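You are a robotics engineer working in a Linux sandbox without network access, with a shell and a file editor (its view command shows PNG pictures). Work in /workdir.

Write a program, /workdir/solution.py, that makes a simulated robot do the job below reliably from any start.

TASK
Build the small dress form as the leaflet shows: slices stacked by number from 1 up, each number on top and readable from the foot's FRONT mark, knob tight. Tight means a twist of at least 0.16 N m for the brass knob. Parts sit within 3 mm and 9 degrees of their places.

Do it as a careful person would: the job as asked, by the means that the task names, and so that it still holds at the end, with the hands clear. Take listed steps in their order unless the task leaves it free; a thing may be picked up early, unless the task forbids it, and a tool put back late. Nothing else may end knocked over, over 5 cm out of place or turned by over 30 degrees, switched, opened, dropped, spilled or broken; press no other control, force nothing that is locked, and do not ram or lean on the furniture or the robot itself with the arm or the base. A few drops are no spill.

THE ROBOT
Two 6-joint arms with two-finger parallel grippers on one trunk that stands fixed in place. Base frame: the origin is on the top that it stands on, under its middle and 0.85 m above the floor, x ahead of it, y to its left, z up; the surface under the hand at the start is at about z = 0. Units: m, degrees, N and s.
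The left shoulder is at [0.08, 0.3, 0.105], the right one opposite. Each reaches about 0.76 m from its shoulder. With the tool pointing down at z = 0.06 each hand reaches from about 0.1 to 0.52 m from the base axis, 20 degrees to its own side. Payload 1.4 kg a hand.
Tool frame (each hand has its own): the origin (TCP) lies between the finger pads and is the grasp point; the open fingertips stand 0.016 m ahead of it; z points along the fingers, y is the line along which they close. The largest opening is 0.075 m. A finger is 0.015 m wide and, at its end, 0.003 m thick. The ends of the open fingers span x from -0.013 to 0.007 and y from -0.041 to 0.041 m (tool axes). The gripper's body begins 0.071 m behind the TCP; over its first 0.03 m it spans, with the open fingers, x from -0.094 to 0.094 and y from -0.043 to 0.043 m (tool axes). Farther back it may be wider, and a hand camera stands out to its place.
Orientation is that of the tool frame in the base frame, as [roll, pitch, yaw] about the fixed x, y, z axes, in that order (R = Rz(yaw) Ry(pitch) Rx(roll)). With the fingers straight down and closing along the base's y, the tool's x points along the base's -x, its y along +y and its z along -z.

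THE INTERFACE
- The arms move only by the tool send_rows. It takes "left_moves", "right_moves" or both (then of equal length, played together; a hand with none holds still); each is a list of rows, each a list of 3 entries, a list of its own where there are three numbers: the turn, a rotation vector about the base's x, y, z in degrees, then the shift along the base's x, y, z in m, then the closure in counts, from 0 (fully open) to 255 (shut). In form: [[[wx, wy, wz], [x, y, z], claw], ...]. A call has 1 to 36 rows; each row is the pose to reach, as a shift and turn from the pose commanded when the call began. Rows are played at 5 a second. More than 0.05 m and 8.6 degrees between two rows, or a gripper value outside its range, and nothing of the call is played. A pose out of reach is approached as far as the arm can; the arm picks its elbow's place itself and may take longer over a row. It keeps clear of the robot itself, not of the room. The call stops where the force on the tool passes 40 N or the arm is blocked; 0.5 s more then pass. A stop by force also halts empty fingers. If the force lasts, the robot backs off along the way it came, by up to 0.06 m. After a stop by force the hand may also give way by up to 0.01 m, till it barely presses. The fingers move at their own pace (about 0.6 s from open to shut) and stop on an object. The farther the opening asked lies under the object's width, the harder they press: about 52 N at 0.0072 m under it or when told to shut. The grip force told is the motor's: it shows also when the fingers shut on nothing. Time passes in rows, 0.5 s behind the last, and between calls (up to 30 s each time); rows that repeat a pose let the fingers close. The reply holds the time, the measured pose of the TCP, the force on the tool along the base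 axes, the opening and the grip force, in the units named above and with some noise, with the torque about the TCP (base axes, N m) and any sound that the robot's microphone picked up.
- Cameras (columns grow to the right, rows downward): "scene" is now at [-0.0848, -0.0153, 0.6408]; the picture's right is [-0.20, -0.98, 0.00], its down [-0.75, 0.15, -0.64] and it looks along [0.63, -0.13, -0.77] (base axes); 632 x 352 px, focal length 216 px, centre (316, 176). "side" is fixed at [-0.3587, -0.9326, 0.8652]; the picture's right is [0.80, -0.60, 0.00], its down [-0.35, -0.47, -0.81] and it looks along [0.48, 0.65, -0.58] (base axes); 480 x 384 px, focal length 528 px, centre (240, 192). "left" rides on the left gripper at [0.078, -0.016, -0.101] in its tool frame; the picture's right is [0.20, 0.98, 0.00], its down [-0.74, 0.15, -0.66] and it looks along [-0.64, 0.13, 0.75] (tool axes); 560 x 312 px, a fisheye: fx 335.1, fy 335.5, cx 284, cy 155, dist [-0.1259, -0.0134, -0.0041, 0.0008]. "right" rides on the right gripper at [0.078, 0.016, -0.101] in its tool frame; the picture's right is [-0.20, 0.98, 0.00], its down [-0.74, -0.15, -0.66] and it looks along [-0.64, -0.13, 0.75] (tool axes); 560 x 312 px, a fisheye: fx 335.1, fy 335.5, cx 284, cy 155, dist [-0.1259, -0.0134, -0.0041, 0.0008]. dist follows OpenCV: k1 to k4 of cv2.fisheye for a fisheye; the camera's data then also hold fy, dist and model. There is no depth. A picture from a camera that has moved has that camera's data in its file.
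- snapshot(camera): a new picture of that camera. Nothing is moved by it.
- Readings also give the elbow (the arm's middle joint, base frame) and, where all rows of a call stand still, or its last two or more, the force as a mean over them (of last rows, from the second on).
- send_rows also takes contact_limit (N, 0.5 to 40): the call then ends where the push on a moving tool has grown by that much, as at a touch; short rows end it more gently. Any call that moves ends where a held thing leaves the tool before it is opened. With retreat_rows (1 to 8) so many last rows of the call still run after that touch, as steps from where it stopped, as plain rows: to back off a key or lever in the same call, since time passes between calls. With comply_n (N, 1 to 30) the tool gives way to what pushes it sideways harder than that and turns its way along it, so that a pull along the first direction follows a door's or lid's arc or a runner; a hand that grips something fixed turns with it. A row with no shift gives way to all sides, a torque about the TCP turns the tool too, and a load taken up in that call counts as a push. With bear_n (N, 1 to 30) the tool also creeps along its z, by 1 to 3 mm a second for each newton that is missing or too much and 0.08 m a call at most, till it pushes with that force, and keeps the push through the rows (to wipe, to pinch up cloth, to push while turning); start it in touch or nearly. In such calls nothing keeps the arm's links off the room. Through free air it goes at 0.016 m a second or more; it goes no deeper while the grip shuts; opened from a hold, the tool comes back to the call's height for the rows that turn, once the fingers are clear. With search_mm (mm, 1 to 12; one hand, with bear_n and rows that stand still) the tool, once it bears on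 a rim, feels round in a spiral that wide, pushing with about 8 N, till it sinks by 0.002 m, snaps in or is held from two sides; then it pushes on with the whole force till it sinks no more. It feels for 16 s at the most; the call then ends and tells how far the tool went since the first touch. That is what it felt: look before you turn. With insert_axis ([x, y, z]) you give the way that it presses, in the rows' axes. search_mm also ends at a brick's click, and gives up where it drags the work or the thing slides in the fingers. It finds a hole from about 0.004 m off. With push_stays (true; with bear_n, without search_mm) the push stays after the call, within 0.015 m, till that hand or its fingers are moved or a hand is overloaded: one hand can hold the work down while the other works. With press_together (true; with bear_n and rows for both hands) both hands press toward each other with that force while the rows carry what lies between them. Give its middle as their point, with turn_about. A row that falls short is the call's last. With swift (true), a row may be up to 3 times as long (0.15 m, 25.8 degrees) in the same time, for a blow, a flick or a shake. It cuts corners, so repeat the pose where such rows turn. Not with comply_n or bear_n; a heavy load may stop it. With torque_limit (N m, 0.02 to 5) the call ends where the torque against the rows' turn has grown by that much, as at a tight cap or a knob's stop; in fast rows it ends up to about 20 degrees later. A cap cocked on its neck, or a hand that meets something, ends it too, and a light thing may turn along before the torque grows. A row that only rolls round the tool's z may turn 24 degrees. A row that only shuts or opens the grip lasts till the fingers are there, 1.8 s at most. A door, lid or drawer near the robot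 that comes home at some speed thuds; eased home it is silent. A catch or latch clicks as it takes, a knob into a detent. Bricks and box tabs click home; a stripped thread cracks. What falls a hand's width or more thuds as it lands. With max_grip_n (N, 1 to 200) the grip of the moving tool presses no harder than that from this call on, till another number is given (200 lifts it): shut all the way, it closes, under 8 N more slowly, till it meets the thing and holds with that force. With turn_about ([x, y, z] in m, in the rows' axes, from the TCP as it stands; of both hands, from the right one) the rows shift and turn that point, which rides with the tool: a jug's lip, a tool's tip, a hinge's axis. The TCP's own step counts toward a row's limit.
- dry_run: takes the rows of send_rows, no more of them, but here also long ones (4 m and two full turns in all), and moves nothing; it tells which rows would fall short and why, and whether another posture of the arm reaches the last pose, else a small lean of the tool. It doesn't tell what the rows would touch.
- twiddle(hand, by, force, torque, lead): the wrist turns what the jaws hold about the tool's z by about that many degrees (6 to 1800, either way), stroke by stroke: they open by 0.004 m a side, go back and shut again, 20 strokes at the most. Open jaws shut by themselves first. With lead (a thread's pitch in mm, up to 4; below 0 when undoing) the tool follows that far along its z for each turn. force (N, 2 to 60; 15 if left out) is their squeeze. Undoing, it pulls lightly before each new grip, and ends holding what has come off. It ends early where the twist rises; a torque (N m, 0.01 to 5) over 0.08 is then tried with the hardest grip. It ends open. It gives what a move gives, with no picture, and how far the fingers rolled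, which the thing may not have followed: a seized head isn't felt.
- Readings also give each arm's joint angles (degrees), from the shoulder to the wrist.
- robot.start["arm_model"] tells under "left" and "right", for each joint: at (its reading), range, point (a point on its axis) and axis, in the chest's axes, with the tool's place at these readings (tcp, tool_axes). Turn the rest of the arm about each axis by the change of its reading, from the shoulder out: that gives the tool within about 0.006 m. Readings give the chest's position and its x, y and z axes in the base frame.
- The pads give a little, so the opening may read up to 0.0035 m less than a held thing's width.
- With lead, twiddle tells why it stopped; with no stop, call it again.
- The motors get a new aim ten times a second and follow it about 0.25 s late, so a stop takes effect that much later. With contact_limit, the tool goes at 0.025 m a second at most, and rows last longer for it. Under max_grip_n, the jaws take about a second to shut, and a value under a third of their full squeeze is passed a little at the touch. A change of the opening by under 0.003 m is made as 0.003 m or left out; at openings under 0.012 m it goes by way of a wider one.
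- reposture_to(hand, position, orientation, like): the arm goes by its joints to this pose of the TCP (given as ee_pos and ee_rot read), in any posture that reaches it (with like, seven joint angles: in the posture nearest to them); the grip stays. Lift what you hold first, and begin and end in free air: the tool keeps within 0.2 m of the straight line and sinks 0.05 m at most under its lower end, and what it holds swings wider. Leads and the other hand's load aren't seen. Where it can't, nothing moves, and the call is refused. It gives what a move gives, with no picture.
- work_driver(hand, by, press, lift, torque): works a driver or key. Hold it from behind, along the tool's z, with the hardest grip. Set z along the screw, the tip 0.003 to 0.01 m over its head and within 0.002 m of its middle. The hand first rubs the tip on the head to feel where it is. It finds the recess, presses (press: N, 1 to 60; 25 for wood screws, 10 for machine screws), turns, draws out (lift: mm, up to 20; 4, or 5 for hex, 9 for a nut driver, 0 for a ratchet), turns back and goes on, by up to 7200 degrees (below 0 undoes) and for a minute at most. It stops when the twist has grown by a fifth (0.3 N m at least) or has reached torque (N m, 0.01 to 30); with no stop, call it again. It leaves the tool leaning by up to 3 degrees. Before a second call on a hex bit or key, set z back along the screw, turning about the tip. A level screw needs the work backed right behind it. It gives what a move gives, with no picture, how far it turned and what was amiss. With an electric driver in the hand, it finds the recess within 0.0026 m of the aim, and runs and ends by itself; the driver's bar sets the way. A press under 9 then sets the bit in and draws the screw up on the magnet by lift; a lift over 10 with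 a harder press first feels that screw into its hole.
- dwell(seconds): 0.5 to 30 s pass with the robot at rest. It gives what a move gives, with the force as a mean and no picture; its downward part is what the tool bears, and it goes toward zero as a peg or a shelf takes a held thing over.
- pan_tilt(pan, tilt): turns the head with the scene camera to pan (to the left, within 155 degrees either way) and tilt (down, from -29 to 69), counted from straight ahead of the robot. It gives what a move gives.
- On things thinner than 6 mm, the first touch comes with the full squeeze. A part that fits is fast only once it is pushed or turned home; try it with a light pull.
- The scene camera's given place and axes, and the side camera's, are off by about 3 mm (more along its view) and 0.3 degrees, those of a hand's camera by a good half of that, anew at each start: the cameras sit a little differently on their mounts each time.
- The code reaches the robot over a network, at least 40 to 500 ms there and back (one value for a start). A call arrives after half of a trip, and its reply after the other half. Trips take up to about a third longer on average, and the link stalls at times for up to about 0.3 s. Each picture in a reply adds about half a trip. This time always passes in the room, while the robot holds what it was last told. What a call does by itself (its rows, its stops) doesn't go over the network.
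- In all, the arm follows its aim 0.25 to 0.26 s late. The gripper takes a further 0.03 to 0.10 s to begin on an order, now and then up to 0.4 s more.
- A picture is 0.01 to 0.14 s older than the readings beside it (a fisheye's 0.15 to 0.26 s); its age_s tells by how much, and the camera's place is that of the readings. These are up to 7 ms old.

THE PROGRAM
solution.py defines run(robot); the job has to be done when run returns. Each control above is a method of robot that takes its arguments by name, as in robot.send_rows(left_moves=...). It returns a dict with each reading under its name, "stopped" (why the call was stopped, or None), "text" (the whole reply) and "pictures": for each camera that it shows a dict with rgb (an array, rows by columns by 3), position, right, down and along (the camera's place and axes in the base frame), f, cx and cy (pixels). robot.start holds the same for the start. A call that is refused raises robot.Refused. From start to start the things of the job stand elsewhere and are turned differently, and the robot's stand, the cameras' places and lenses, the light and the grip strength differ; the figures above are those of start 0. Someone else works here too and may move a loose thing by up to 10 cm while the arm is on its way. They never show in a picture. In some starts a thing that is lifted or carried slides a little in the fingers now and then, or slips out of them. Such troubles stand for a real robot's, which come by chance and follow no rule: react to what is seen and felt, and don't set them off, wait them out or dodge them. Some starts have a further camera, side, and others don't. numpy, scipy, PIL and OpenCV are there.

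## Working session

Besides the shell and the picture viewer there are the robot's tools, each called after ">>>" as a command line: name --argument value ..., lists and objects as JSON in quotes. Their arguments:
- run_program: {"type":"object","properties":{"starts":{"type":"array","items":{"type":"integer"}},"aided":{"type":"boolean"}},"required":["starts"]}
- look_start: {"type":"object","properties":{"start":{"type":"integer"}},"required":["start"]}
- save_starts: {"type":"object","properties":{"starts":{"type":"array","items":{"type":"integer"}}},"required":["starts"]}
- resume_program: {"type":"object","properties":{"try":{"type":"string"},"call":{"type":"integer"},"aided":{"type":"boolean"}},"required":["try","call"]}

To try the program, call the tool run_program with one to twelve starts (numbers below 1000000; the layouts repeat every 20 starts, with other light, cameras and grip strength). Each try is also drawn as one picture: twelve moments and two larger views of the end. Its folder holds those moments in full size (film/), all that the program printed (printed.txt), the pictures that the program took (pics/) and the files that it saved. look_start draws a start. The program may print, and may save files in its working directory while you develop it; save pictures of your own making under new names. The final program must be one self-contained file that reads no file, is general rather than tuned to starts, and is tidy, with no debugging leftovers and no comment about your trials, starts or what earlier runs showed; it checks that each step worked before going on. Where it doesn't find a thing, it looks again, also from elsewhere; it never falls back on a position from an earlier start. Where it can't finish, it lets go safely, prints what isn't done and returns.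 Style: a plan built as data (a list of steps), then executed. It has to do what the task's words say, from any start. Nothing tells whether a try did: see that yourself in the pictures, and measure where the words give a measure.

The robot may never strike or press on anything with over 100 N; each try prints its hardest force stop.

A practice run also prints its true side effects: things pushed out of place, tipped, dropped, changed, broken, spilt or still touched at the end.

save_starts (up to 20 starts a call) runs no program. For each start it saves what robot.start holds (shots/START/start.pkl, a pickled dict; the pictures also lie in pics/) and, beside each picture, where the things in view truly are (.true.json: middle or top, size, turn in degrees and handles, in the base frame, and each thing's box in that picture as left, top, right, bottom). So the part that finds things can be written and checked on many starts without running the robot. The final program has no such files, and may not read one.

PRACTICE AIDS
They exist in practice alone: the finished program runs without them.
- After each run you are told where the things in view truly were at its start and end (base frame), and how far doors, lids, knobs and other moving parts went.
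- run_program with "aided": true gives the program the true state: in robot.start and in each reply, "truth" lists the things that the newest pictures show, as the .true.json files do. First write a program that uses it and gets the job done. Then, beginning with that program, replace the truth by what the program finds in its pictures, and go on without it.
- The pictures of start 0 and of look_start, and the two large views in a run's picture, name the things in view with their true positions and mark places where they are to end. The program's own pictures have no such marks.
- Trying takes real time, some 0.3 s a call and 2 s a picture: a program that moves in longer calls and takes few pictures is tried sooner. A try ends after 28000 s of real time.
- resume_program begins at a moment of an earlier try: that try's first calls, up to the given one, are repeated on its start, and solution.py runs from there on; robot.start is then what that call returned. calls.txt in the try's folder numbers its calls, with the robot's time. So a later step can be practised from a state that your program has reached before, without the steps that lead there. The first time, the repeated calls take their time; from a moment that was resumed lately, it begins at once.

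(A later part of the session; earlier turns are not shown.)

```bash
cd /workdir; cat > dev/kin.py <<'EOF'
import numpy as np
from scipy.spatial.transform import Rotation as Rot

def rot(axis, deg):
    return Rot.from_euler(axis, deg, degrees=True).as_matrix()
DOWN = np.diag([-1.0, 1.0, -1.0])
def tool(heading, tilt):
    return rot('z', heading) @ rot('y', -tilt) @ DOWN
JOINTS = [0, 1, 3, 4, 5, 6]
def turn(v):
    t = np.sqrt(v @ v)
    K = np.array([[0, -v[2], v[1]], [v[2], 0, -v[0]], [-v[1], v[0], 0]])
    if t < 1e-9: return np.eye(3) + K
    return np.eye(3) + np.sin(t) / t * K + (1 - np.cos(t)) / t ** 2 * K @ K
def rotvec(R):
    return Rot.from_matrix(R).as_rotvec()
class Kin:
    def __init__(s, start, h):
        m = start['arm_model'][h]; c = np.array(start['chest position'])
        s.at = np.array(m['at'])[JOINTS]; s.pt = np.array(m['point'])[JOINTS] + c
        s.ax = np.array(m['axis'])[JOINTS]; s.ax /= np.linalg.norm(s.ax, axis=1)[:, None]
        s.rng = np.array(m['range'])[JOINTS]
        s.tcp = np.array(m['tcp']) + c; s.R = Rot.from_matrix(np.array(m['tool_axes']).T).as_matrix()
    def chain(s, q):
        R = np.eye(3); t = np.zeros(3); A = []; P = []
        for a, p, d in zip(s.ax, s.pt, np.radians(q - s.at)):
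            A.append(R @ a); P.append(R @ p + t)
            r = turn(a * d)
            t = t + R @ (p - r @ p); R = R @ r
        return R @ s.tcp + t, R @ s.R, np.array(A), np.array(P)
    def fk(s, q):
        return s.chain(q)[:2]
    def jac(s, q):
        p, R, A, P = s.chain(q)
        return np.vstack([np.cross(A, p - P).T, A.T])
    def ik(s, p, R, q=None):
        q = np.array([0, 10, 80, 50, 90, 0.] if q is None else q, float)
        for _ in range(100):
            p0, R0, A, P = s.chain(q)
            e = np.r_[p - p0, 0.2 * rotvec(R @ R0.T)]
            if np.abs(e).max() < 1e-6: return q
            J = np.vstack([np.cross(A, p0 - P).T, 0.2 * A.T])
            d = np.degrees(np.linalg.solve(J.T @ J + 1e-5 * np.eye(6), J.T @ e))
            q = q + d * min(1, 20 / np.abs(d).max())
        return None
EOF
cat > dev/t1.py <<'EOF'
import sys; sys.path.insert(0,'dev')
from kin import *
import pickle
st=pickle.load(open('shots/0/start.pkl','rb'))
np.set_printoptions(precision=1,suppress=True,linewidth=200)
K={h:Kin(st,h) for h in('left','right')}
for h,hd in(('left',-90),('right',90),('right',0),('left',0),('left',-45),('right',45)):
    for t in (0,15,25,30,35,40,45,60):
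        print(h,hd,t,K[h].ik(np.array([0.275,-0.03,0.31]),tool(hd,t)),K[h].ik(np.array([0.275,-0.03,0.02]),tool(hd,t)))
EOF
python3 dev/t1.py
```

```text
left -90 0 None [ 60.1  38.5  77.   64.5  90.  -29.9]
left -90 15 None [ 56.9  26.3  95.4  45.7  81.9 -32.2]
left -90 25 None [ 54.3  19.7 106.3  33.3  75.7 -33. ]
left -90 30 None [ 53.   16.8 111.5  27.   72.5 -33.2]
left -90 35 None [ 51.5  14.3 116.5  20.5  69.1 -33.1]
left -90 40 [ 50.1  20.9  38.6  87.7  65.6 -32.7] [ 50.1  12.2 121.3  13.7  65.6 -32.7]
left -90 45 [ 48.6  13.6  51.9  77.6  62.1 -32. ] [ 48.6  10.6 126.    6.6  62.1 -32. ]
left -90 60 [ 44.   -1.1  79.2  51.7  51.5 -27.3] [ 44.    9.3 139.1 -18.7  51.5 -27.3]
right 90 0 None [ 55.6  27.3  94.8  57.9  90.  -34.4]
right 90 15 None [ 51.4  16.6 109.   42.6  80.7 -37.6]
right 90 25 None [ 48.1  10.6 117.9  32.4  73.6 -39.1]
right 90 30 [ 46.3  23.4  29.1 104.8  69.8 -39.6] [ 46.3   8.  122.2  27.1  69.8 -39.6]
right 90 35 [ 44.4  15.3  43.5  95.   65.8 -39.9] [ 44.4   5.8 126.4  21.7  65.8 -39.9]
right 90 40 [ 42.5   9.5  53.5  87.4  61.7 -39.9] [ 42.5   3.9 130.5  16.1  61.7 -39.9]
right 90 45 [ 40.5   4.7  61.9  80.4  57.5 -39.6] [ 40.5   2.5 134.5  10.   57.5 -39.6]
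right 90 60 [ 34.6  -7.5  83.6  59.4  44.5 -36. ] [ 34.6   1.7 146.  -12.2  44.5 -36. ]
right 0 0 None [46.2 26.  96.8 57.2 90.  46.2]
right 0 15 None [ 51.5  17.2 108.1  45.3 101.7  50.6]
right 0 25 None [ 55.6  12.6 115.   37.6 110.4  53. ]
right 0 30 None [ 57.8  10.8 118.3  33.8 115.   54. ]
right 0 35 [ 60.   23.9  29.4 107.5 119.8  54.9] [ 60.    9.3 121.5  30.  119.8  54.9]
right 0 40 [ 62.3  17.4  41.7  99.6 124.7  55.6] [ 62.3   8.1 124.5  26.  124.7  55.6]
right 0 45 [ 64.5  12.7  50.5  93.5 129.7  56.1] [ 64.5   7.4 127.5  21.9 129.7  56.1]
right 0 60 [ 71.    2.4  71.2  77.  145.   55.5] [ 71.    7.7 135.8   7.1 145.   55.5]
left 0 0 None [51.9 35.7 81.6 62.7 90.  51.9]
left 0 15 None [ 57.   27.4  93.4  50.8 102.5  56.1]
left 0 25 None [ 60.8  23.3 100.4  43.4 111.6  58.3]
left 0 30 None [ 62.7  21.7 103.7  39.8 116.4  59.2]
left 0 35 None [ 64.7  20.4 106.8  36.2 121.2  60. ]
left 0 40 None [ 66.7  19.5 109.7  32.5 126.2  60.7]
left 0 45 None [ 68.7  18.8 112.5  28.7 131.2  61.1]
left 0 60 [ 74.3  18.3  51.1  85.4 146.5  60.6] [ 74.3  19.  120.3  15.5 146.5  60.6]
left -45 0 None [55.7 39.9 74.8 65.4 90.  10.7]
left -45 15 None [56.9 25.8 96.3 43.2 93.1 11.5]
left -45 25 None [ 57.9  18.  109.   28.5  95.4  11.7]
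left -45 30 None [ 58.4  14.6 115.   21.   96.7  11.7]
left -45 35 [59.  22.6 34.4 88.8 98.  11.5] [ 59.   11.6 120.9  13.3  98.   11.5]
left -45 40 [59.6 13.5 50.5 76.9 99.3 11.3] [ 59.6   9.  126.5   5.4  99.3  11.3]
left -45 45 [ 60.2   6.9  61.9  67.2 100.7  10.9] [ 60.2   7.  132.   -2.9 100.7  10.9]
left -45 60 [ 62.2  -8.3  87.9  41.5 104.8   8.8] [ 62.2   5.3 146.8 -31.  104.8   8.8]
right 45 0 None [50.7 29.1 92.1 58.8 90.   5.8]
right 45 15 None [ 51.5  15.9 110.2  39.   91.7   6.3]
right 45 25 [ 52.1  25.8  24.2 105.2  93.    6.4] [ 52.1   8.1 121.6  25.5  93.    6.4]
right 45 30 [52.4 14.6 43.8 91.8 93.7  6.5] [ 52.4   4.5 127.1  18.5  93.7   6.5]
right 45 35 [52.8  7.3 55.6 82.4 94.5  6.4] [ 52.8   1.3 132.6  11.3  94.5   6.4]
right 45 40 [53.2  1.1 65.2 74.  95.3  6.3] [ 53.2  -1.5 138.    3.8  95.3   6.3]
right 45 45 [53.6 -4.4 73.7 66.1 96.1  6.1] [ 53.6  -3.7 143.2  -4.2  96.1   6.1]
right 45 60 [ 55.  -18.7  95.8  43.3  98.6   5. ] [ 55.   -5.7 158.1 -32.   98.6   5. ]
```

```bash
cd /workdir; cat > dev/base1.py <<'EOF'
import pickle, time
np.set_printoptions(precision=2, suppress=True, linewidth=200)
class Dev:
    def __init__(s, robot):
        s.r = robot; s.last = robot.start; s.log = [('start', robot.start, {})]
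        s.claw = {'left': 0, 'right': 0}
        s.kin = {h: Kin(robot.start, h) for h in s.claw}
        s.cmd = {h: s.pose(h) for h in s.claw}
        s.qc = {h: s.kin[h].ik(*s.cmd[h], s.kin[h].at) for h in s.claw}
        s.quiet = False
    def pose(s, h):
        return np.array(s.last[h + '_ee_pos']), rot('xyz', s.last[h + '_ee_rot'])
    def q(s, h):
        return s.kin[h].ik(*s.pose(h), np.array(s.last[h + '_joint angles'])[JOINTS])
    def call(s, name, tag='', **kw):
        out = getattr(s.r, name)(**kw)
        if 'left_ee_pos' in out: s.last = out
        s.log.append((tag or name, out, {'qc': {h: v.copy() for h, v in s.qc.items()}, 'last': {k: v for k, v in s.last.items() if k not in ('pictures', 'truth', 'text', 'arm_model')}}))
        if out.get('stopped'): print('STOP', out['stopped'])
        return out
    def play(s, h, poses, claw=None, tag='', **kw):
        if claw is not None: s.claw[h] = claw
        for i in range(0, len(poses), 36):
            p0, R0 = s.cmd[h]; part = poses[i:i + 36]
            rows = [[np.degrees(rotvec(R @ R0.T)).tolist(), (p - p0).tolist(), s.claw[h]] for p, R in part]
            s.cmd[h] = part[-1]; s.qc[h] = s.kin[h].ik(*part[-1], s.qc[h])
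            out = s.call('send_rows', tag, **{h + '_moves': rows}, **kw)
        if not s.quiet: print(h, tag, 't', out['time'], 'at', s.pose(h)[0] * 1e3, 'dq', s.q(h) - s.qc[h], 'F', out[h + '_force'], out[h + '_moment'], 'w', out[h + '_gripper_width'], out[h + '_grasp_force'])
        return out
    def move(s, h, p, R, claw=None, step=0.03, turn_=7, hold=0, **kw):
        p0, R0 = s.cmd[h]
        d = np.array(p) - p0; w = rotvec(R @ R0.T)
        n = int(max(1, np.ceil(np.linalg.norm(d) / step), np.ceil(np.degrees(np.linalg.norm(w)) / turn_)))
        return s.play(h, [(p0 + d * k / n, turn(w * k / n) @ R0) for k in list(range(1, n + 1)) + [n] * hold], claw, **kw)
    def moveq(s, h, q, hold=0, **kw):
        q0 = s.qc[h]; n = int(max(1, np.ceil(np.abs(q - q0).sum() / 6)))
        return s.play(h, [s.kin[h].fk(q0 + (q - q0) * k / n) for k in list(range(1, n + 1)) + [n] * hold], **kw)
    def snap(s, cam, tag=''):
        return s.call('snapshot', tag or cam, camera=cam)
    def save(s):
        pickle.dump(s.log, open('log.pkl', 'wb'))
        print('.\n' * 400)
EOF
cat dev/kin.py dev/base1.py - > solution.py <<'EOF'

def run(robot):
    d = Dev(robot)
    try:
        d.move('right', [0.36, -0.25, 0.16], tool(0, 15))
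        P = np.array([0.275, -0.03, 0.29]); R = tool(90, 45)
        d.move('right', [0.30, -0.15, 0.22], tool(45, 40))
        d.move('right', P, R)
        d.move('right', P, R, hold=5)
        d.move('right', P, R, hold=10)
        for ax in range(3):
            for k in [1, 2, 3, 4, 6, 8, 12, 16, 12, 8, 4, 0, -4, -8, -12, -16, -8, 0]:
                d.move('right', P + np.eye(3)[ax] * k * 1e-3, R, tag='%d %d' % (ax, k))
        q0 = d.qc['right'].copy()
        for k in [0.5, 1, 1.5, 2, 2.5, 3, 3.5, 4, 3, 2, 1, 0, -1, -2, -3, -4, -2, 0]:
            d.moveq('right', q0 + k * np.array([1, 1, 1, -1, 1, 1]), tag='q %.1f' % k)
        d.call('pan_tilt', pan=0, tilt=35)
        d.move('right', [0.22, 0.02, 0.42], tool(90, 90)); d.snap('scene')
        d.move('right', [0.22, 0.02, 0.42], rot('y', -35) @ tool(90, 90)); d.snap('scene')
        d.move('right', [0.22, 0.02, 0.42], rot('y', -35) @ tool(90, 90), claw=255, hold=4); d.snap('scene'); d.snap('right')
        d.move('right', [0.22, 0.02, 0.42], rot('y', 55) @ tool(90, 90)); d.snap('scene')
        d.move('right', [0.22, 0.02, 0.42], rot('y', 55) @ tool(90, 90), claw=0, hold=4); d.snap('scene')
        for c in (40, 80, 120, 160, 200):
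            d.move('right', [0.22, 0.02, 0.42], rot('y', 55) @ tool(90, 90), claw=c, hold=4); d.snap('right')
    finally:
        d.save()
EOF
```

```text
(no output)
```

>>> run_program --starts '[13]'

```text
start 13: the program ran to its end; ended at 107 s after 99 calls; force stops 0; side effects: none; picture: runs/003_start13/film.png
truly, at the start (base frame, m): dress form foot middle [0.274, -0.029, 0.018], turned -84.0 degrees; square spine middle [0.39, -0.427, 0.142], turned -90.0 degrees; thick column middle [0.364, -0.231, 0.023], turned 23.0 degrees; oval hem plate middle [0.305, -0.347, 0.013], turned -90.0 degrees; plywood slice middle [0.305, 0.289, 0.014], turned -90.0 degrees; plywood slice middle [0.222, -0.414, 0.014], turned -90.0 degrees; plywood slice middle [0.388, 0.38, 0.014], turned -90.0 degrees; plywood slice middle [0.222, 0.187, 0.014], turned -90.0 degrees; plywood slice middle [0.222, -0.317, 0.014], turned -90.0 degrees; plywood slice middle [0.222, 0.276, 0.014], turned -90.0 degrees; plywood slice middle [0.305, 0.389, 0.014], turned -90.0 degrees; plywood slice middle [0.305, 0.185, 0.014], turned -90.0 degrees; plywood slice middle [0.222, -0.225, 0.014], turned -90.0 degrees; plywood slice middle [0.388, 0.189, 0.014], turned -90.0 degrees; plywood slice middle [0.305, -0.234, 0.014], turned -90.0 degrees; plywood slice middle [0.222, 0.374, 0.014], turned -90.0 degrees
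truly, at the end (base frame, m): dress form foot middle [0.274, -0.029, 0.018], turned -84.0 degrees; square spine middle [0.39, -0.427, 0.142], turned -90.0 degrees; thick column middle [0.364, -0.231, 0.023], turned 23.0 degrees; oval hem plate middle [0.305, -0.347, 0.013], turned -90.0 degrees; plywood slice middle [0.305, 0.289, 0.014], turned -90.0 degrees; plywood slice middle [0.222, -0.414, 0.014], turned -90.0 degrees; plywood slice middle [0.388, 0.38, 0.014], turned -90.0 degrees; plywood slice middle [0.222, 0.187, 0.014], turned -90.0 degrees; plywood slice middle [0.222, -0.317, 0.014], turned -90.0 degrees; plywood slice middle [0.222, 0.276, 0.014], turned -90.0 degrees; plywood slice middle [0.305, 0.389, 0.014], turned -90.0 degrees; plywood slice middle [0.305, 0.185, 0.014], turned -90.0 degrees; plywood slice middle [0.222, -0.225, 0.014], turned -90.0 degrees; plywood slice middle [0.388, 0.189, 0.014], turned -90.0 degrees; plywood slice middle [0.305, -0.234, 0.014], turned -90.0 degrees; plywood slice middle [0.222, 0.374, 0.014], turned -90.0 degrees
 q -4.0 t 78.0 at [273.8 -48.7 319. ] dq [ 0.46  1.17  1.11 -1.18  0.99  0.82] F [-0.5, 1.1, -1.3] [0.0, -0.03, -0.04] w 0.075 0.0
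right q -2.0 t 79.2 at [269.  -44.9 316.3] dq [-0.43 -0.81 -0.39  0.69 -0.82 -0.7 ] F [1.0, -0.9, 0.8] [-0.02, 0.05, 0.02] w 0.075 0.0
right q 0.0 t 80.4 at [270.9 -33.8 296.7] dq [-0.47 -0.85 -0.5   1.05 -1.11 -1.01] F [0.3, -0.3, 0.7] [0.02, 0.05, 0.07] w 0.075 0.1
right  t 84.1 at [225.6  20.7 416.1] dq [-0.34  0.92 -0.98  1.77  0.37 -1.09] F [1.9, 0.4, 2.9] [-0.07, -0.03, -0.01] w 0.075 0.0
right  t 86.2 at [219.9  21.3 416. ] dq [-0.39  0.77 -0.64  0.94 -0.86  2.5 ] F [1.7, 0.1, 3.3] [-0.08, 0.07, 0.02] w 0.075 0.1
right  t 88.8 at [222.   21.6 416.9] dq [-0.35  0.78 -0.53  0.64 -0.55  0.71] F [1.7, 0.1, 0.9] [-0.04, 0.01, -0.01] w 0.0 40.1
right  t 92.8 at [216.6  18.  423.4] dq [ 0.48 -0.96 -0.48  1.31  1.12 -2.3 ] F [-0.2, 0.5, 1.3] [-0.08, 0.03, -0.01] w 0.0 40.3
right  t 95.3 at [216.2  18.4 424.6] dq [ 0.51 -0.97 -0.27  0.73  1.17 -0.71] F [-1.7, 0.6, 0.4] [0.02, 0.0, -0.06] w 0.0745 0.1
right  t 97.5 at [216.3  18.5 424.4] dq [ 0.51 -0.95 -0.22  0.66  1.17 -0.61] F [-1.1, 0.8, 0.9] [0.0, 0.04, -0.04] w 0.0636 0.0
right  t 99.8 at [216.3  18.3 424.2] dq [ 0.44 -0.94 -0.18  0.6   1.   -0.6 ] F [-0.5, 0.7, 0.5] [-0.01, 0.01, -0.08] w 0.0515 0.0
right  t 102.0 at [216.8  18.6 423.5] dq [ 0.44 -0.87 -0.13  0.62  1.06 -0.6 ] F [-1.3, 0.0, -1.1] [-0.02, 0.01, -0.03] w 0.0394 0.0
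right  t 104.3 at [216.7  18.5 423.4] dq [ 0.4  -0.86 -0.12  0.59  0.93 -0.6 ] F [-1.5, 0.1, 0.0] [0.02, -0.01, -0.05] w 0.0275 0.1
right  t 106.5 at [216.6  18.4 423.2] dq [ 0.37 -0.85 -0.07  0.53  0.79 -0.6 ] F [-1.2, 0.9, -0.4] [0.02, 0.0, -0.07] w 0.0165 0.1
.
.
.
.
.
.
.
.
.
.
.
.
.
.
.
.
.
.
.
.
.
.
.
.
.
.
.
.
.
.
.
.
.
.
.
.
.
.
.
.
.
.
.
.
.
.
.
.
.
.
.
.
.
.
.
.
.
.
.
.
.
.
.
.
.
.
.
.
.
.
.
.
.
.
.
.
.
.
.
.
.
.
.
.
.
.
.
.
.
.
.
.
.
.
.
.
.
.
.
.
.
.
.
.
.
.
.
.
.
.
.
.
.
.
.
.
.
.
.
.
.
.
.
.
.
.
.
.
.
.
.
.
.
.
.
.
.
.
.
.
.
.
.
.
.
.
.
.
.
.
.
.
.
.
.
.
.
.
.
.
.
.
.
.
.
.
.
.
.
.
.
.
.
.
.
.
.
.
.
.
.
.
.
.
.
.
.
.
.
.
.
.
.
.
.
.
.
.
.
.
.
.
.
.
.
.
.
.
.
.
.
.
.
.
.
.
.
.
.
.
.
.
.
.
.
.
.
.
.
.
.
.
.
.
.
.
.
.
.
.
.
.
.
.
.
.
.
.
.
.
.
.
.
.
.
.
.
.
.
.
.
.
.
.
.
.
.
.
.
.
.
.
.
.
.
.
.
.
.
.
.
.
.
.
.
.
.
.
.
.
.
.
.
.
.
.
.
.
.
.
.
.
.
.
.
.
.
.
.
.
.
.
.
.
.
.
.
.
.
.
.
.
.
.
.
.
.
.
.
.
.
.
.
.
.
.
.
.
.
.
.
.
.
.
.
.
.
.
.
.
.
.
.
.
.
.
.
.
.
.
.
.
.
.
.
.
.
.
.
.
.
.
.
.
.
.
.
.
.
.
.
.
.
.
.
.
.
.
.
.
.
.
.
.
.
.
.
.
.
.
```

```bash
cd /workdir; sed -i "/print('.\\\\n' \* 400)/d" dev/base1.py; sed -n '3,23p;59,76p' runs/003_start13/printed.txt | cut -c7-130; ls runs/003_start13/pics/*.png; python3 -c "
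from PIL import Image
import glob
fs=sorted(glob.glob('runs/003_start13/pics/*scene.png'))[1:]
W=Image.new('RGB',(640*3,480*2))
for i,f in enumerate(fs):
    W.paste(Image.open(f).crop((220,20,540,260)).resize((640,480),Image.LANCZOS),(640*(i%3),480*(i//3)))
W.paste(Image.open(sorted(glob.glob('runs/003_start13/pics/*right.png'))[1]),(1290,500))
W.save('tmp/m0.png')
"
```

```text
 t 5.8 at [280.2 -32.7 289.3] dq [-0.4  -1.36  2.05 -2.48  1.44  1.72] F [-2.7, -1.0, -3.1] [0.02, -0.04, -0.06] w 0.075 0.0
 t 7.7 at [276.5 -33.6 288.8] dq [-0.3  -1.27  1.78 -1.37  0.91  1.02] F [-1.7, -1.3, -3.8] [0.0, -0.06, -0.04] w 0.075 0.1
 t 10.6 at [276.5 -33.4 289.1] dq [-0.25 -1.24  1.68 -1.35  0.96  1.01] F [-2.6, -1.8, -3.3] [0.03, -0.02, -0.02] w 0.075 0.
0 1 t 11.6 at [277.6 -32.3 289.8] dq [-0.11 -0.96  1.22 -1.19  0.98  1.05] F [-2.6, -2.1, -4.3] [0.01, -0.03, -0.04] w 0.075
0 2 t 12.5 at [278.2 -31.8 289.4] dq [-0.   -0.99  1.36 -1.31  0.98  1.06] F [-2.9, -1.6, -4.0] [0.03, -0.07, -0.07] w 0.075
0 3 t 13.4 at [278.5 -32.  289.5] dq [ 0.03 -1.09  1.43 -1.26  0.94  1.01] F [-2.4, -1.0, -3.8] [0.0, -0.04, -0.03] w 0.075 
0 4 t 14.4 at [279.4 -32.1 289. ] dq [ 0.01 -1.14  1.62 -1.32  0.87  0.89] F [-3.0, -1.3, -2.8] [-0.02, -0.01, -0.04] w 0.07
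0 6 t 15.3 at [280.7 -31.2 289.4] dq [ 0.22 -1.08  1.47 -1.3   0.93  1.  ] F [-2.2, -1.2, -4.3] [-0.01, -0.04, -0.05] w 0.07
0 8 t 16.2 at [281.7 -30.7 288.9] dq [ 0.38 -1.04  1.49 -1.18  0.89  0.88] F [-3.7, 0.0, -3.8] [0.02, -0.03, -0.08] w 0.075 
0 12 t 17.2 at [285.6 -30.5 289.7] dq [ 0.41 -1.11  1.44 -1.26  0.91  1.01] F [-3.4, -1.2, -3.5] [0.01, -0.03, -0.06] w 0.07
0 16 t 18.1 at [289.3 -30.3 289.2] dq [ 0.51 -1.15  1.6  -1.35  1.03  1.07] F [-3.8, -0.6, -3.7] [0.04, -0.04, -0.04] w 0.07
0 12 t 19.1 at [288.6 -30.3 289.6] dq [ 0.05 -0.3   0.48 -0.7   0.65  0.46] F [-1.2, -0.7, -2.3] [0.02, -0.05, 0.0] w 0.075 
0 8 t 20.0 at [287.2 -29.5 289.8] dq [-0.23  0.36 -0.26 -0.43  0.33  0.02] F [0.8, 0.2, 1.3] [0.0, -0.03, 0.01] w 0.075 0.0
0 4 t 20.9 at [286.1 -29.5 288. ] dq [-0.63  1.08 -0.74 -0.08  0.05 -0.45] F [2.9, 0.2, 3.6] [0.01, -0.02, 0.02] w 0.075 0.0
0 0 t 21.8 at [281.7 -29.1 286.3] dq [-0.63  1.34 -0.73  0.19 -0.18 -0.8 ] F [3.5, 0.7, 2.4] [0.01, -0.02, 0.03] w 0.075 0.1
0 -4 t 22.8 at [275.4 -29.1 286.4] dq [-0.51  1.26 -0.69  0.5  -0.46 -0.79] F [2.6, 0.5, 2.8] [-0.01, 0.0, 0.04] w 0.075 0.2
0 -8 t 23.7 at [270.7 -28.  286.9] dq [-0.44  1.64 -1.24  0.91 -0.73 -0.65] F [3.1, 1.5, 3.2] [0.04, 0.03, 0.05] w 0.075 0.1
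0 -12 t 24.6 at [264.8 -29.  287.5] dq [-0.47  1.46 -1.23  1.3  -0.99 -0.79] F [1.8, 0.3, 3.2] [-0.02, 0.02, 0.02] w 0.075 0
0 -16 t 25.5 at [261.1 -29.4 286.7] dq [-0.57  1.46 -1.06  1.28 -1.02 -0.86] F [3.9, 1.0, 3.2] [-0.02, 0.03, 0.01] w 0.075 0
0 -8 t 26.5 at [263.  -30.  286.5] dq [ 0.29  0.04  0.52  0.45 -0.29  0.32] F [-0.5, -0.3, -0.9] [-0.04, 0.05, 0.0] w 0.075 
0 0 t 27.4 at [268.7 -30.9 289.3] dq [ 0.63 -0.98  1.11 -0.15  0.32  1.16] F [-3.1, -0.7, -3.6] [0.0, 0.02, 0.01] w 0.075 0.
2 0 t 61.2 at [278.2 -28.5 287.9] dq [-0.25 -0.32  1.25 -1.57 -0.3  -0.53] F [-1.6, -1.1, -3.2] [0.04, -0.05, 0.01] w 0.075 
q 0.5 t 62.1 at [276.1 -28.4 287.1] dq [-0.57 -0.76  0.73 -0.68 -0.92 -1.  ] F [-0.6, -1.9, -1.1] [0.04, 0.0, 0.04] w 0.075 
q 1.0 t 63.0 at [275.5 -27.  285.1] dq [-0.75 -1.05  0.38 -0.29 -1.2  -1.19] F [0.0, -1.2, -1.1] [0.03, 0.0, 0.06] w 0.075 0
q 1.5 t 63.9 at [274.  -24.8 281.9] dq [-0.55 -1.07 -0.19  0.33 -1.   -0.91] F [0.6, 0.6, 0.6] [-0.01, 0.04, 0.03] w 0.075 0
q 2.0 t 64.9 at [274.6 -21.6 276.1] dq [-0.51 -0.7  -0.57  0.66 -0.95 -1.  ] F [0.3, -0.9, 0.0] [0.03, 0.03, 0.04] w 0.075 0
q 2.5 t 66.0 at [273.7 -20.5 271.1] dq [-0.51 -1.22 -0.08  0.55 -0.76 -0.87] F [-0.1, -1.1, 0.7] [-0.01, 0.03, 0.04] w 0.075
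q 3.0 t 66.9 at [273.5 -17.5 266.8] dq [-0.48 -0.97 -0.62  0.99 -0.88 -1.06] F [1.0, -0.3, 1.6] [0.02, 0.03, 0.04] w 0.075 0
q 3.5 t 67.9 at [273.9 -15.5 262.6] dq [-0.71 -1.17 -0.53  0.86 -1.07 -0.86] F [0.8, -2.0, 2.2] [0.0, 0.03, 0.06] w 0.075 0.
q 4.0 t 68.9 at [272.5 -12.7 257.6] dq [-0.49 -1.33 -0.45  0.91 -1.   -1.1 ] F [0.9, -1.5, 1.1] [0.03, 0.01, 0.04] w 0.075 0
q 3.0 t 70.2 at [274.9 -13.2 254.7] dq [ 0.16  0.16  0.55 -0.05 -0.01  0.16] F [-1.6, -0.9, -2.1] [-0.02, -0.02, -0.01] w 0.
q 2.0 t 71.3 at [279.  -15.6 259.4] dq [ 0.38  1.05  0.78 -0.86  0.86  0.95] F [0.1, 1.4, -1.2] [-0.01, 0.0, -0.06] w 0.075 
q 1.0 t 72.4 at [279.8 -20.3 265.8] dq [ 0.49  1.25  1.42 -1.32  1.18  1.18] F [-1.2, 1.2, -1.2] [0.01, -0.04, -0.06] w 0.07
q 0.0 t 73.5 at [279.8 -25.  277.1] dq [ 0.54  1.64  0.76 -0.91  1.11  0.84] F [-0.2, 1.2, -1.3] [0.01, -0.01, -0.05] w 0.07
q -1.0 t 74.7 at [277.9 -31.6 287.1] dq [ 0.51  0.99  1.65 -1.39  1.06  0.88] F [-1.0, 0.1, -1.8] [0.04, -0.06, -0.05] w 0.0
q -2.0 t 75.8 at [277.9 -36.3 298.4] dq [ 0.46  1.57  0.77 -0.96  0.9   0.78] F [-0.7, 1.1, -1.9] [-0.02, -0.01, -0.08] w 0.
q -3.0 t 76.9 at [276.2 -42.2 308.2] dq [ 0.64  1.49  0.85 -1.05  1.35  1.17] F [-0.5, 1.1, -2.5] [0.02, -0.06, -0.03] w 0.0
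q -4.0 t 78.0 at [273.8 -48.7 319. ] dq [ 0.46  1.17  1.11 -1.18  0.99  0.82] F [-0.5, 1.1, -1.3] [0.0, -0.03, -0.04] w 0.07
q -2.0 t 79.2 at [269.  -44.9 316.3] dq [-0.43 -0.81 -0.39  0.69 -0.82 -0.7 ] F [1.0, -0.9, 0.8] [-0.02, 0.05, 0.02] w 0.075
runs/003_start13/pics/000_left.png
runs/003_start13/pics/000_right.png
runs/003_start13/pics/000_scene.png
runs/003_start13/pics/000_side.png
runs/003_start13/pics/094_scene.png
runs/003_start13/pics/096_scene.png
runs/003_start13/pics/098_scene.png
runs/003_start13/pics/099_right.png
runs/003_start13/pics/101_scene.png
runs/003_start13/pics/103_scene.png
runs/003_start13/pics/105_right.png
runs/003_start13/pics/107_right.png
runs/003_start13/pics/110_right.png
runs/003_start13/pics/112_right.png
runs/003_start13/pics/114_right.png
```

View /workdir/tmp/m0.png

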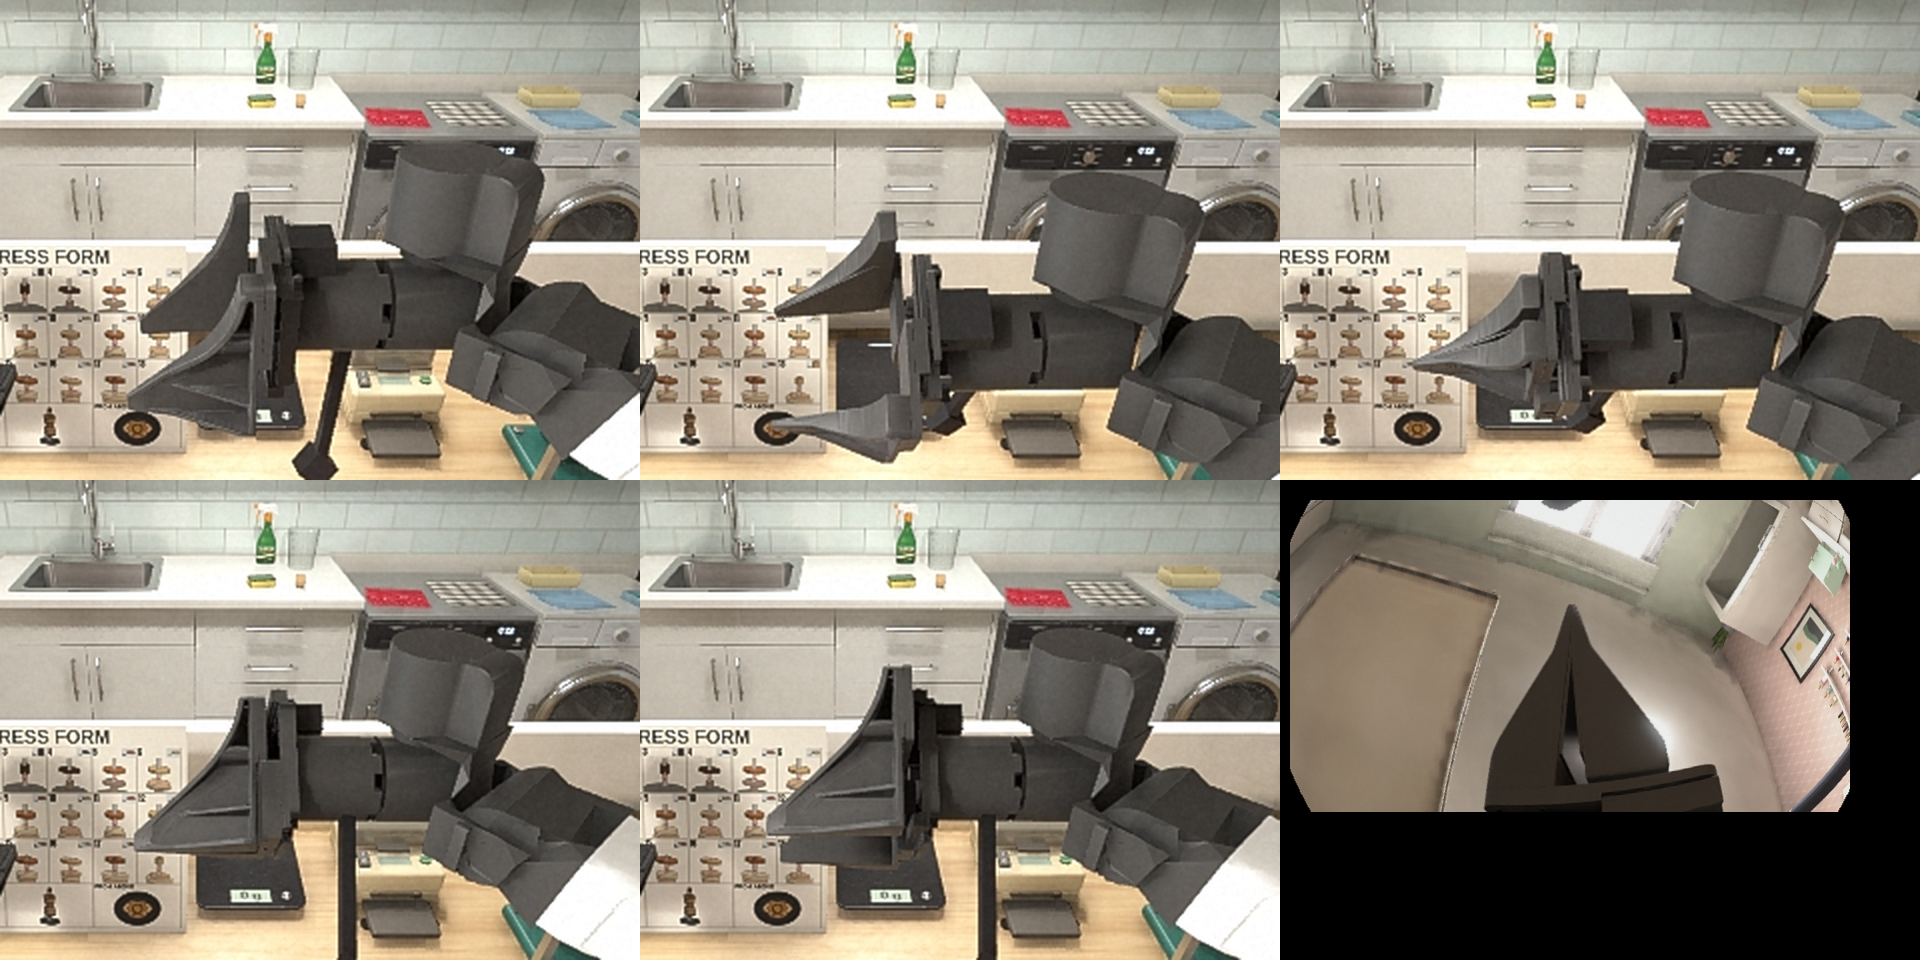

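```bash
cd /workdir; python3 - <<'EOF'
import re
s=open('dev/base1.py').read()
s=s.replace("class Dev:","_out = open('out.txt', 'w')\ndef print(*a):\n    _out.write(' '.join(str(x) for x in a) + '\\n'); _out.flush()\nclass Dev:")
open('dev/base1.py','w').write(s)
EOF
cat dev/kin.py dev/base1.py - > solution.py <<'EOF'

def run(robot):
    d = Dev(robot)
    rng = np.random.default_rng(1)
    try:
        d.move('right', [0.36, -0.25, 0.20], tool(0, 25))
        d.move('right', [0.30, -0.30, 0.26], tool(-45, 45))
        d.move('right', [0.345, -0.382, 0.275], tool(-45, 45), hold=3); d.snap('right', 'tip')
        d.move('right', [0.355, -0.392, 0.285], tool(-45, 35), hold=3); d.snap('right', 'tip')
        d.move('right', [0.30, -0.30, 0.26], tool(-45, 45))
        d.move('right', [0.30, -0.15, 0.22], tool(45, 40))
        P = np.array([0.275, -0.03, 0.29]); R = tool(90, 45)
        k = d.kin['right']; dead = np.array([0.5, 1.2, 1.1, 1.2, 1.05, 1.0])
        for name, amps in [('a', [(-1) ** i * a for i, a in enumerate(np.linspace(2.0, 0.5, 16))]),
                           ('b', [(-1) ** (i // 2) * a for i, a in enumerate(np.linspace(1.6, 0.6, 24))]),
                           ('c', [(-1) ** i * a for i, a in enumerate(np.linspace(2.5, 0.0, 8))])]:
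            for trial in range(4):
                d.move('right', P + rng.normal(size=3) * 0.015, R, tag='away')
                q = k.ik(P, R, d.qc['right'])
                d.move('right', P, R, tag='plain')
                sg = np.array([1, 1, 1, -1, 1, 1]) * np.array([1, -1, 1, 1, 1, 1]) * 0.8
                d.play('right', [k.fk(q + a * dead * sg) for a in amps] + [(P, R)] * 2, tag='dither ' + name)
        d.quiet = True
        for h, sg in (('right', -1), ('left', 1)):
            k = d.kin[h]; n = 0
            if h == 'left': d.move('left', [0.33, 0.25, 0.2], tool(0, 25))
            while n < 45:
                p = np.array([rng.uniform(0.14, 0.40), sg * rng.uniform(-0.08, 0.30 if h == 'right' else 0.38), rng.uniform(0.09, 0.30)])
                if h == 'right' and p[0] > 0.26 and p[1] < -0.18: continue
                R = tool(-sg * rng.uniform(-30, 110), rng.uniform(-10, 48))
                q = k.ik(p, R, d.qc[h])
                if q is None or (q < k.rng[:, 0] + 4).any() or (q > k.rng[:, 1] - 4).any() or q[2] < 30 or q[2] > 140: continue
                if (p - 0.2 * R[:, 2])[1] * sg > 0.33 and h == 'right': continue
                if min(k.fk(d.qc[h] + (q - d.qc[h]) * t)[0][2] for t in np.linspace(0, 1, 10)) < 0.085: continue
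                if np.abs(q - d.qc[h]).sum() > 130: continue
                d.moveq(h, q, hold=4); d.snap(h, 'cal'); n += 1
            d.move(h, [0.22, sg * 0.28, 0.2], tool(-sg * 10, 20))
    finally:
        d.save()
EOF
```

```text
(no output)
```

>>> run_program --starts '[13,10,8]'

```text
start 13: the program ran to its end; ended at 574 s after 227 calls; force stops 0; side effects: none; picture: runs/004_start13/film.png
truly, at the start (base frame, m): dress form foot middle [0.274, -0.029, 0.018], turned -84.0 degrees; square spine middle [0.39, -0.427, 0.142], turned -90.0 degrees; thick column middle [0.364, -0.231, 0.023], turned 23.0 degrees; oval hem plate middle [0.305, -0.347, 0.013], turned -90.0 degrees; plywood slice middle [0.305, 0.289, 0.014], turned -90.0 degrees; plywood slice middle [0.222, -0.414, 0.014], turned -90.0 degrees; plywood slice middle [0.388, 0.38, 0.014], turned -90.0 degrees; plywood slice middle [0.222, 0.187, 0.014], turned -90.0 degrees; plywood slice middle [0.222, -0.317, 0.014], turned -90.0 degrees; plywood slice middle [0.222, 0.276, 0.014], turned -90.0 degrees; plywood slice middle [0.305, 0.389, 0.014], turned -90.0 degrees; plywood slice middle [0.305, 0.185, 0.014], turned -90.0 degrees; plywood slice middle [0.222, -0.225, 0.014], turned -90.0 degrees; plywood slice middle [0.388, 0.189, 0.014], turned -90.0 degrees; plywood slice middle [0.305, -0.234, 0.014], turned -90.0 degrees; plywood slice middle [0.222, 0.374, 0.014], turned -90.0 degrees
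truly, at the end (base frame, m): dress form foot middle [0.274, -0.029, 0.018], turned -84.0 degrees; square spine middle [0.39, -0.427, 0.142], turned -90.0 degrees; thick column middle [0.364, -0.231, 0.023], turned 23.0 degrees; oval hem plate middle [0.305, -0.347, 0.013], turned -90.0 degrees; plywood slice middle [0.305, 0.289, 0.014], turned -90.0 degrees; plywood slice middle [0.222, -0.414, 0.014], turned -90.0 degrees; plywood slice middle [0.388, 0.38, 0.014], turned -90.0 degrees; plywood slice middle [0.222, 0.187, 0.014], turned -90.0 degrees; plywood slice middle [0.222, -0.317, 0.014], turned -90.0 degrees; plywood slice middle [0.222, 0.276, 0.014], turned -90.0 degrees; plywood slice middle [0.305, 0.389, 0.014], turned -90.0 degrees; plywood slice middle [0.305, 0.185, 0.014], turned -90.0 degrees; plywood slice middle [0.222, -0.225, 0.014], turned -90.0 degrees; plywood slice middle [0.388, 0.189, 0.014], turned -90.0 degrees; plywood slice middle [0.305, -0.234, 0.014], turned -90.0 degrees; plywood slice middle [0.222, 0.374, 0.014], turned -90.0 degrees

start 10: the program ran to its end; ended at 545 s after 227 calls; force stops 0; side effects: none; picture: runs/004_start10/film.png
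truly, at the start (base frame, m): dress form foot middle [0.285, -0.02, 0.018], turned -90.0 degrees; square spine middle [0.39, -0.427, 0.142], turned -90.0 degrees; thick column middle [0.39, -0.222, 0.023], turned -90.0 degrees; oval hem plate middle [0.305, -0.347, 0.013], turned -90.0 degrees; plywood slice middle [0.305, 0.289, 0.014], turned -90.0 degrees; plywood slice middle [0.222, -0.414, 0.014], turned -90.0 degrees; plywood slice middle [0.388, 0.38, 0.014], turned -90.0 degrees; plywood slice middle [0.222, 0.187, 0.014], turned -90.0 degrees; plywood slice middle [0.222, -0.317, 0.014], turned -90.0 degrees; plywood slice middle [0.222, 0.276, 0.014], turned -90.0 degrees; plywood slice middle [0.305, 0.389, 0.014], turned -90.0 degrees; plywood slice middle [0.305, 0.185, 0.014], turned -90.0 degrees; plywood slice middle [0.222, -0.225, 0.014], turned -90.0 degrees; plywood slice middle [0.388, 0.189, 0.014], turned -90.0 degrees; plywood slice middle [0.305, -0.234, 0.014], turned -90.0 degrees; plywood slice middle [0.222, 0.374, 0.014], turned -90.0 degrees
truly, at the end (base frame, m): dress form foot middle [0.285, -0.02, 0.018], turned -90.0 degrees; square spine middle [0.39, -0.427, 0.142], turned -90.0 degrees; thick column middle [0.39, -0.222, 0.023], turned -90.0 degrees; oval hem plate middle [0.305, -0.347, 0.013], turned -90.0 degrees; plywood slice middle [0.305, 0.289, 0.014], turned -90.0 degrees; plywood slice middle [0.222, -0.414, 0.014], turned -90.0 degrees; plywood slice middle [0.388, 0.38, 0.014], turned -90.0 degrees; plywood slice middle [0.222, 0.187, 0.014], turned -90.0 degrees; plywood slice middle [0.222, -0.317, 0.014], turned -90.0 degrees; plywood slice middle [0.222, 0.276, 0.014], turned -90.0 degrees; plywood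 slice middle [0.305, 0.389, 0.014], turned -90.0 degrees; plywood slice middle [0.305, 0.185, 0.014], turned -90.0 degrees; plywood slice middle [0.222, -0.225, 0.014], turned -90.0 degrees; plywood slice middle [0.388, 0.189, 0.014], turned -90.0 degrees; plywood slice middle [0.305, -0.234, 0.014], turned -90.0 degrees; plywood slice middle [0.222, 0.374, 0.014], turned -90.0 degrees

start 8: the program ran to its end; ended at 553 s after 227 calls; force stops 0; side effects: none; picture: runs/004_start8/film.png
truly, at the start (base frame, m): dress form foot middle [0.272, -0.021, 0.018], turned -89.0 degrees; square spine middle [0.39, -0.427, 0.142], turned -90.0 degrees; thick column middle [0.376, -0.198, 0.023], turned -49.0 degrees; oval hem plate middle [0.305, -0.347, 0.013], turned -90.0 degrees; plywood slice middle [0.305, 0.289, 0.014], turned -90.0 degrees; plywood slice middle [0.222, -0.414, 0.014], turned -90.0 degrees; plywood slice middle [0.388, 0.38, 0.014], turned -90.0 degrees; plywood slice middle [0.222, 0.187, 0.014], turned -90.0 degrees; plywood slice middle [0.222, -0.317, 0.014], turned -90.0 degrees; plywood slice middle [0.222, 0.276, 0.014], turned -90.0 degrees; plywood slice middle [0.305, 0.389, 0.014], turned -90.0 degrees; plywood slice middle [0.305, 0.185, 0.014], turned -90.0 degrees; plywood slice middle [0.222, -0.225, 0.014], turned -90.0 degrees; plywood slice middle [0.388, 0.189, 0.014], turned -90.0 degrees; plywood slice middle [0.305, -0.234, 0.014], turned -90.0 degrees; plywood slice middle [0.222, 0.374, 0.014], turned -90.0 degrees
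truly, at the end (base frame, m): dress form foot middle [0.272, -0.021, 0.018], turned -89.0 degrees; square spine middle [0.39, -0.427, 0.142], turned -90.0 degrees; thick column middle [0.376, -0.198, 0.023], turned -49.0 degrees; oval hem plate middle [0.305, -0.347, 0.013], turned -90.0 degrees; plywood slice middle [0.305, 0.289, 0.014], turned -90.0 degrees; plywood slice middle [0.222, -0.414, 0.014], turned -90.0 degrees; plywood slice middle [0.388, 0.38, 0.014], turned -90.0 degrees; plywood slice middle [0.222, 0.187, 0.014], turned -90.0 degrees; plywood slice middle [0.222, -0.317, 0.014], turned -90.0 degrees; plywood slice middle [0.222, 0.276, 0.014], turned -90.0 degrees; plywood slice middle [0.305, 0.389, 0.014], turned -90.0 degrees; plywood slice middle [0.305, 0.185, 0.014], turned -90.0 degrees; plywood slice middle [0.222, -0.225, 0.014], turned -90.0 degrees; plywood slice middle [0.388, 0.189, 0.014], turned -90.0 degrees; plywood slice middle [0.305, -0.234, 0.014], turned -90.0 degrees; plywood slice middle [0.222, 0.374, 0.014], turned -90.0 degrees
```

```bash
cd /workdir; ls -la --time-style=full-iso runs/004_*/log.pkl solution.py; grep -E "plain|dither" runs/004_start13/out.txt | cut -c7-110; python3 -c "
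from PIL import Image
import glob
fs=sorted(glob.glob('runs/004_start13/pics/*right.png'))[1:3]+sorted(glob.glob('runs/004_start8/pics/*right.png'))[1:3]
W=Image.new('RGB',(840*2,468*2))
for i,f in enumerate(fs):
    W.paste(Image.open(f).rotate(180).crop((130,100,410,256)).resize((840,468),Image.LANCZOS),(840*(i%2),468*(i//2)))
W.save('tmp/m0.png')
"
```

```text
-rw-r--r-- 1 agent agent 50912663 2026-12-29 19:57:51.178071301 +0000 runs/004_start10/log.pkl
-rw-r--r-- 1 agent agent 50913142 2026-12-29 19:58:13.578072120 +0000 runs/004_start13/log.pkl
-rw-r--r-- 1 agent agent 50912725 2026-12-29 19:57:51.534071314 +0000 runs/004_start8/log.pkl
-rw-r--r-- 1 agent agent     6996 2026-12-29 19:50:59.679974569 +0000 solution.py
plain t 16.3 at [280.8 -25.4 284.2] dq [ 0.49  1.63 -0.73 -0.41  1.39  1.1 ] F [2.8, 2.3, 3.1] [0.01, 0.
dither a t 20.6 at [277.  -28.4 286.9] dq [ 0.14  0.44  0.17 -0.41  0.43  0.42] F [-0.8, 1.2, -0.3] [-0.
plain t 22.5 at [277.1 -29.  286.6] dq [ 0.26  0.49  0.03 -0.3   1.02  1.28] F [0.3, 1.4, 0.7] [0.05, 0.
dither a t 26.8 at [275.8 -29.1 286.5] dq [ 0.1   0.12  0.63 -0.5   0.21  0.29] F [-0.9, 0.3, -1.2] [0.0
plain t 28.7 at [275.4 -28.5 288. ] dq [ 0.32  0.13  0.29 -0.49  0.54  0.9 ] F [-0.1, 0.3, 0.2] [0.02, 0
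dither a t 33.0 at [275.6 -29.6 287.8] dq [ 0.07  0.15  0.27 -0.2   0.24  0.36] F [-1.2, 0.1, -2.2] [-0.
plain t 34.9 at [274.6 -31.6 287.1] dq [-0.12  1.07 -1.12  1.76  0.11  0.09] F [1.9, 0.6, 1.9] [-0.05, 0
dither a t 39.2 at [275.6 -30.4 286.1] dq [-0.09  0.53  0.03  0.42  0.09  0.13] F [2.4, 1.1, 3.1] [-0.01
plain t 41.0 at [271.8 -29.1 291.7] dq [ 0.46 -1.5   1.72 -1.66  0.06  0.41] F [-2.9, -1.4, -2.8] [0.02,
dither b t 47.0 at [275.  -29.5 288.1] dq [ 0.04 -0.13  0.63 -0.48 -0.02  0.16] F [-0.8, 0.7, -2.0] [0.0
plain t 48.9 at [278.9 -29.8 285.1] dq [-0.39  0.57  0.43 -0.37 -0.02 -0.19] F [0.1, -0.6, -1.6] [0.02, 
dither b t 54.8 at [276.  -29.2 286.1] dq [-0.06  0.5   0.23  0.01 -0.12 -0.08] F [-0.6, -0.3, -1.4] [-0
plain t 56.8 at [271.1 -32.1 288.8] dq [ 0.12 -0.82  1.08  0.   -0.1  -0.05] F [-2.3, -2.4, -3.5] [-0.02
dither b t 62.7 at [275.3 -30.  288.4] dq [ 0.02  0.04  0.27 -0.11  0.12 -0.02] F [-1.9, -0.9, -1.9] [0.
plain t 64.6 at [278.  -29.  280.5] dq [ 0.15  2.02 -0.86  1.22  0.93  0.91] F [2.5, 2.2, 3.0] [-0.01, 0
dither b t 70.6 at [274.8 -29.5 287.7] dq [ 0.07  0.25  0.15  0.08 -0.02  0.08] F [1.5, 0.7, 1.3] [0.0, 
plain t 72.8 at [269.  -31.5 284.9] dq [ 0.44 -0.79  1.77 -0.06 -0.01  0.33] F [-2.5, -0.9, -3.6] [-0.02
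dither c t 75.5 at [272.6 -30.3 288.8] dq [ 0.2  -0.51  0.84 -0.32 -0.02  0.27] F [-1.2, 0.2, -1.3] [-0.
plain t 77.4 at [270.2 -28.6 288.6] dq [ 0.74 -0.53  0.88 -0.35  0.16  0.52] F [-1.7, -0.1, -1.2] [-0.01
dither c t 80.1 at [272.7 -30.5 288.7] dq [ 0.31 -0.53  0.82 -0.33  0.36  0.53] F [-1.4, -1.0, -2.0] [0.
plain t 82.5 at [276.1 -28.5 286.7] dq [-0.46  1.52 -1.11  1.38 -1.44 -1.45] F [3.0, 0.7, 3.7] [0.02, 0.
dither c t 85.2 at [274.5 -29.8 287.5] dq [ 0.01  0.26  0.16  0.22 -0.18 -0.12] F [1.0, 0.7, 0.8] [-0.02
plain t 87.8 at [277.1 -30.1 288. ] dq [-0.44  1.3  -1.28  1.39 -0.63 -1.01] F [3.2, 1.6, 2.8] [-0.02, 0
dither c t 90.5 at [275.  -30.6 286.5] dq [-0.1   0.1   0.55 -0.   -0.04  0.08] F [-0.2, -0.4, -1.2] [0.
```

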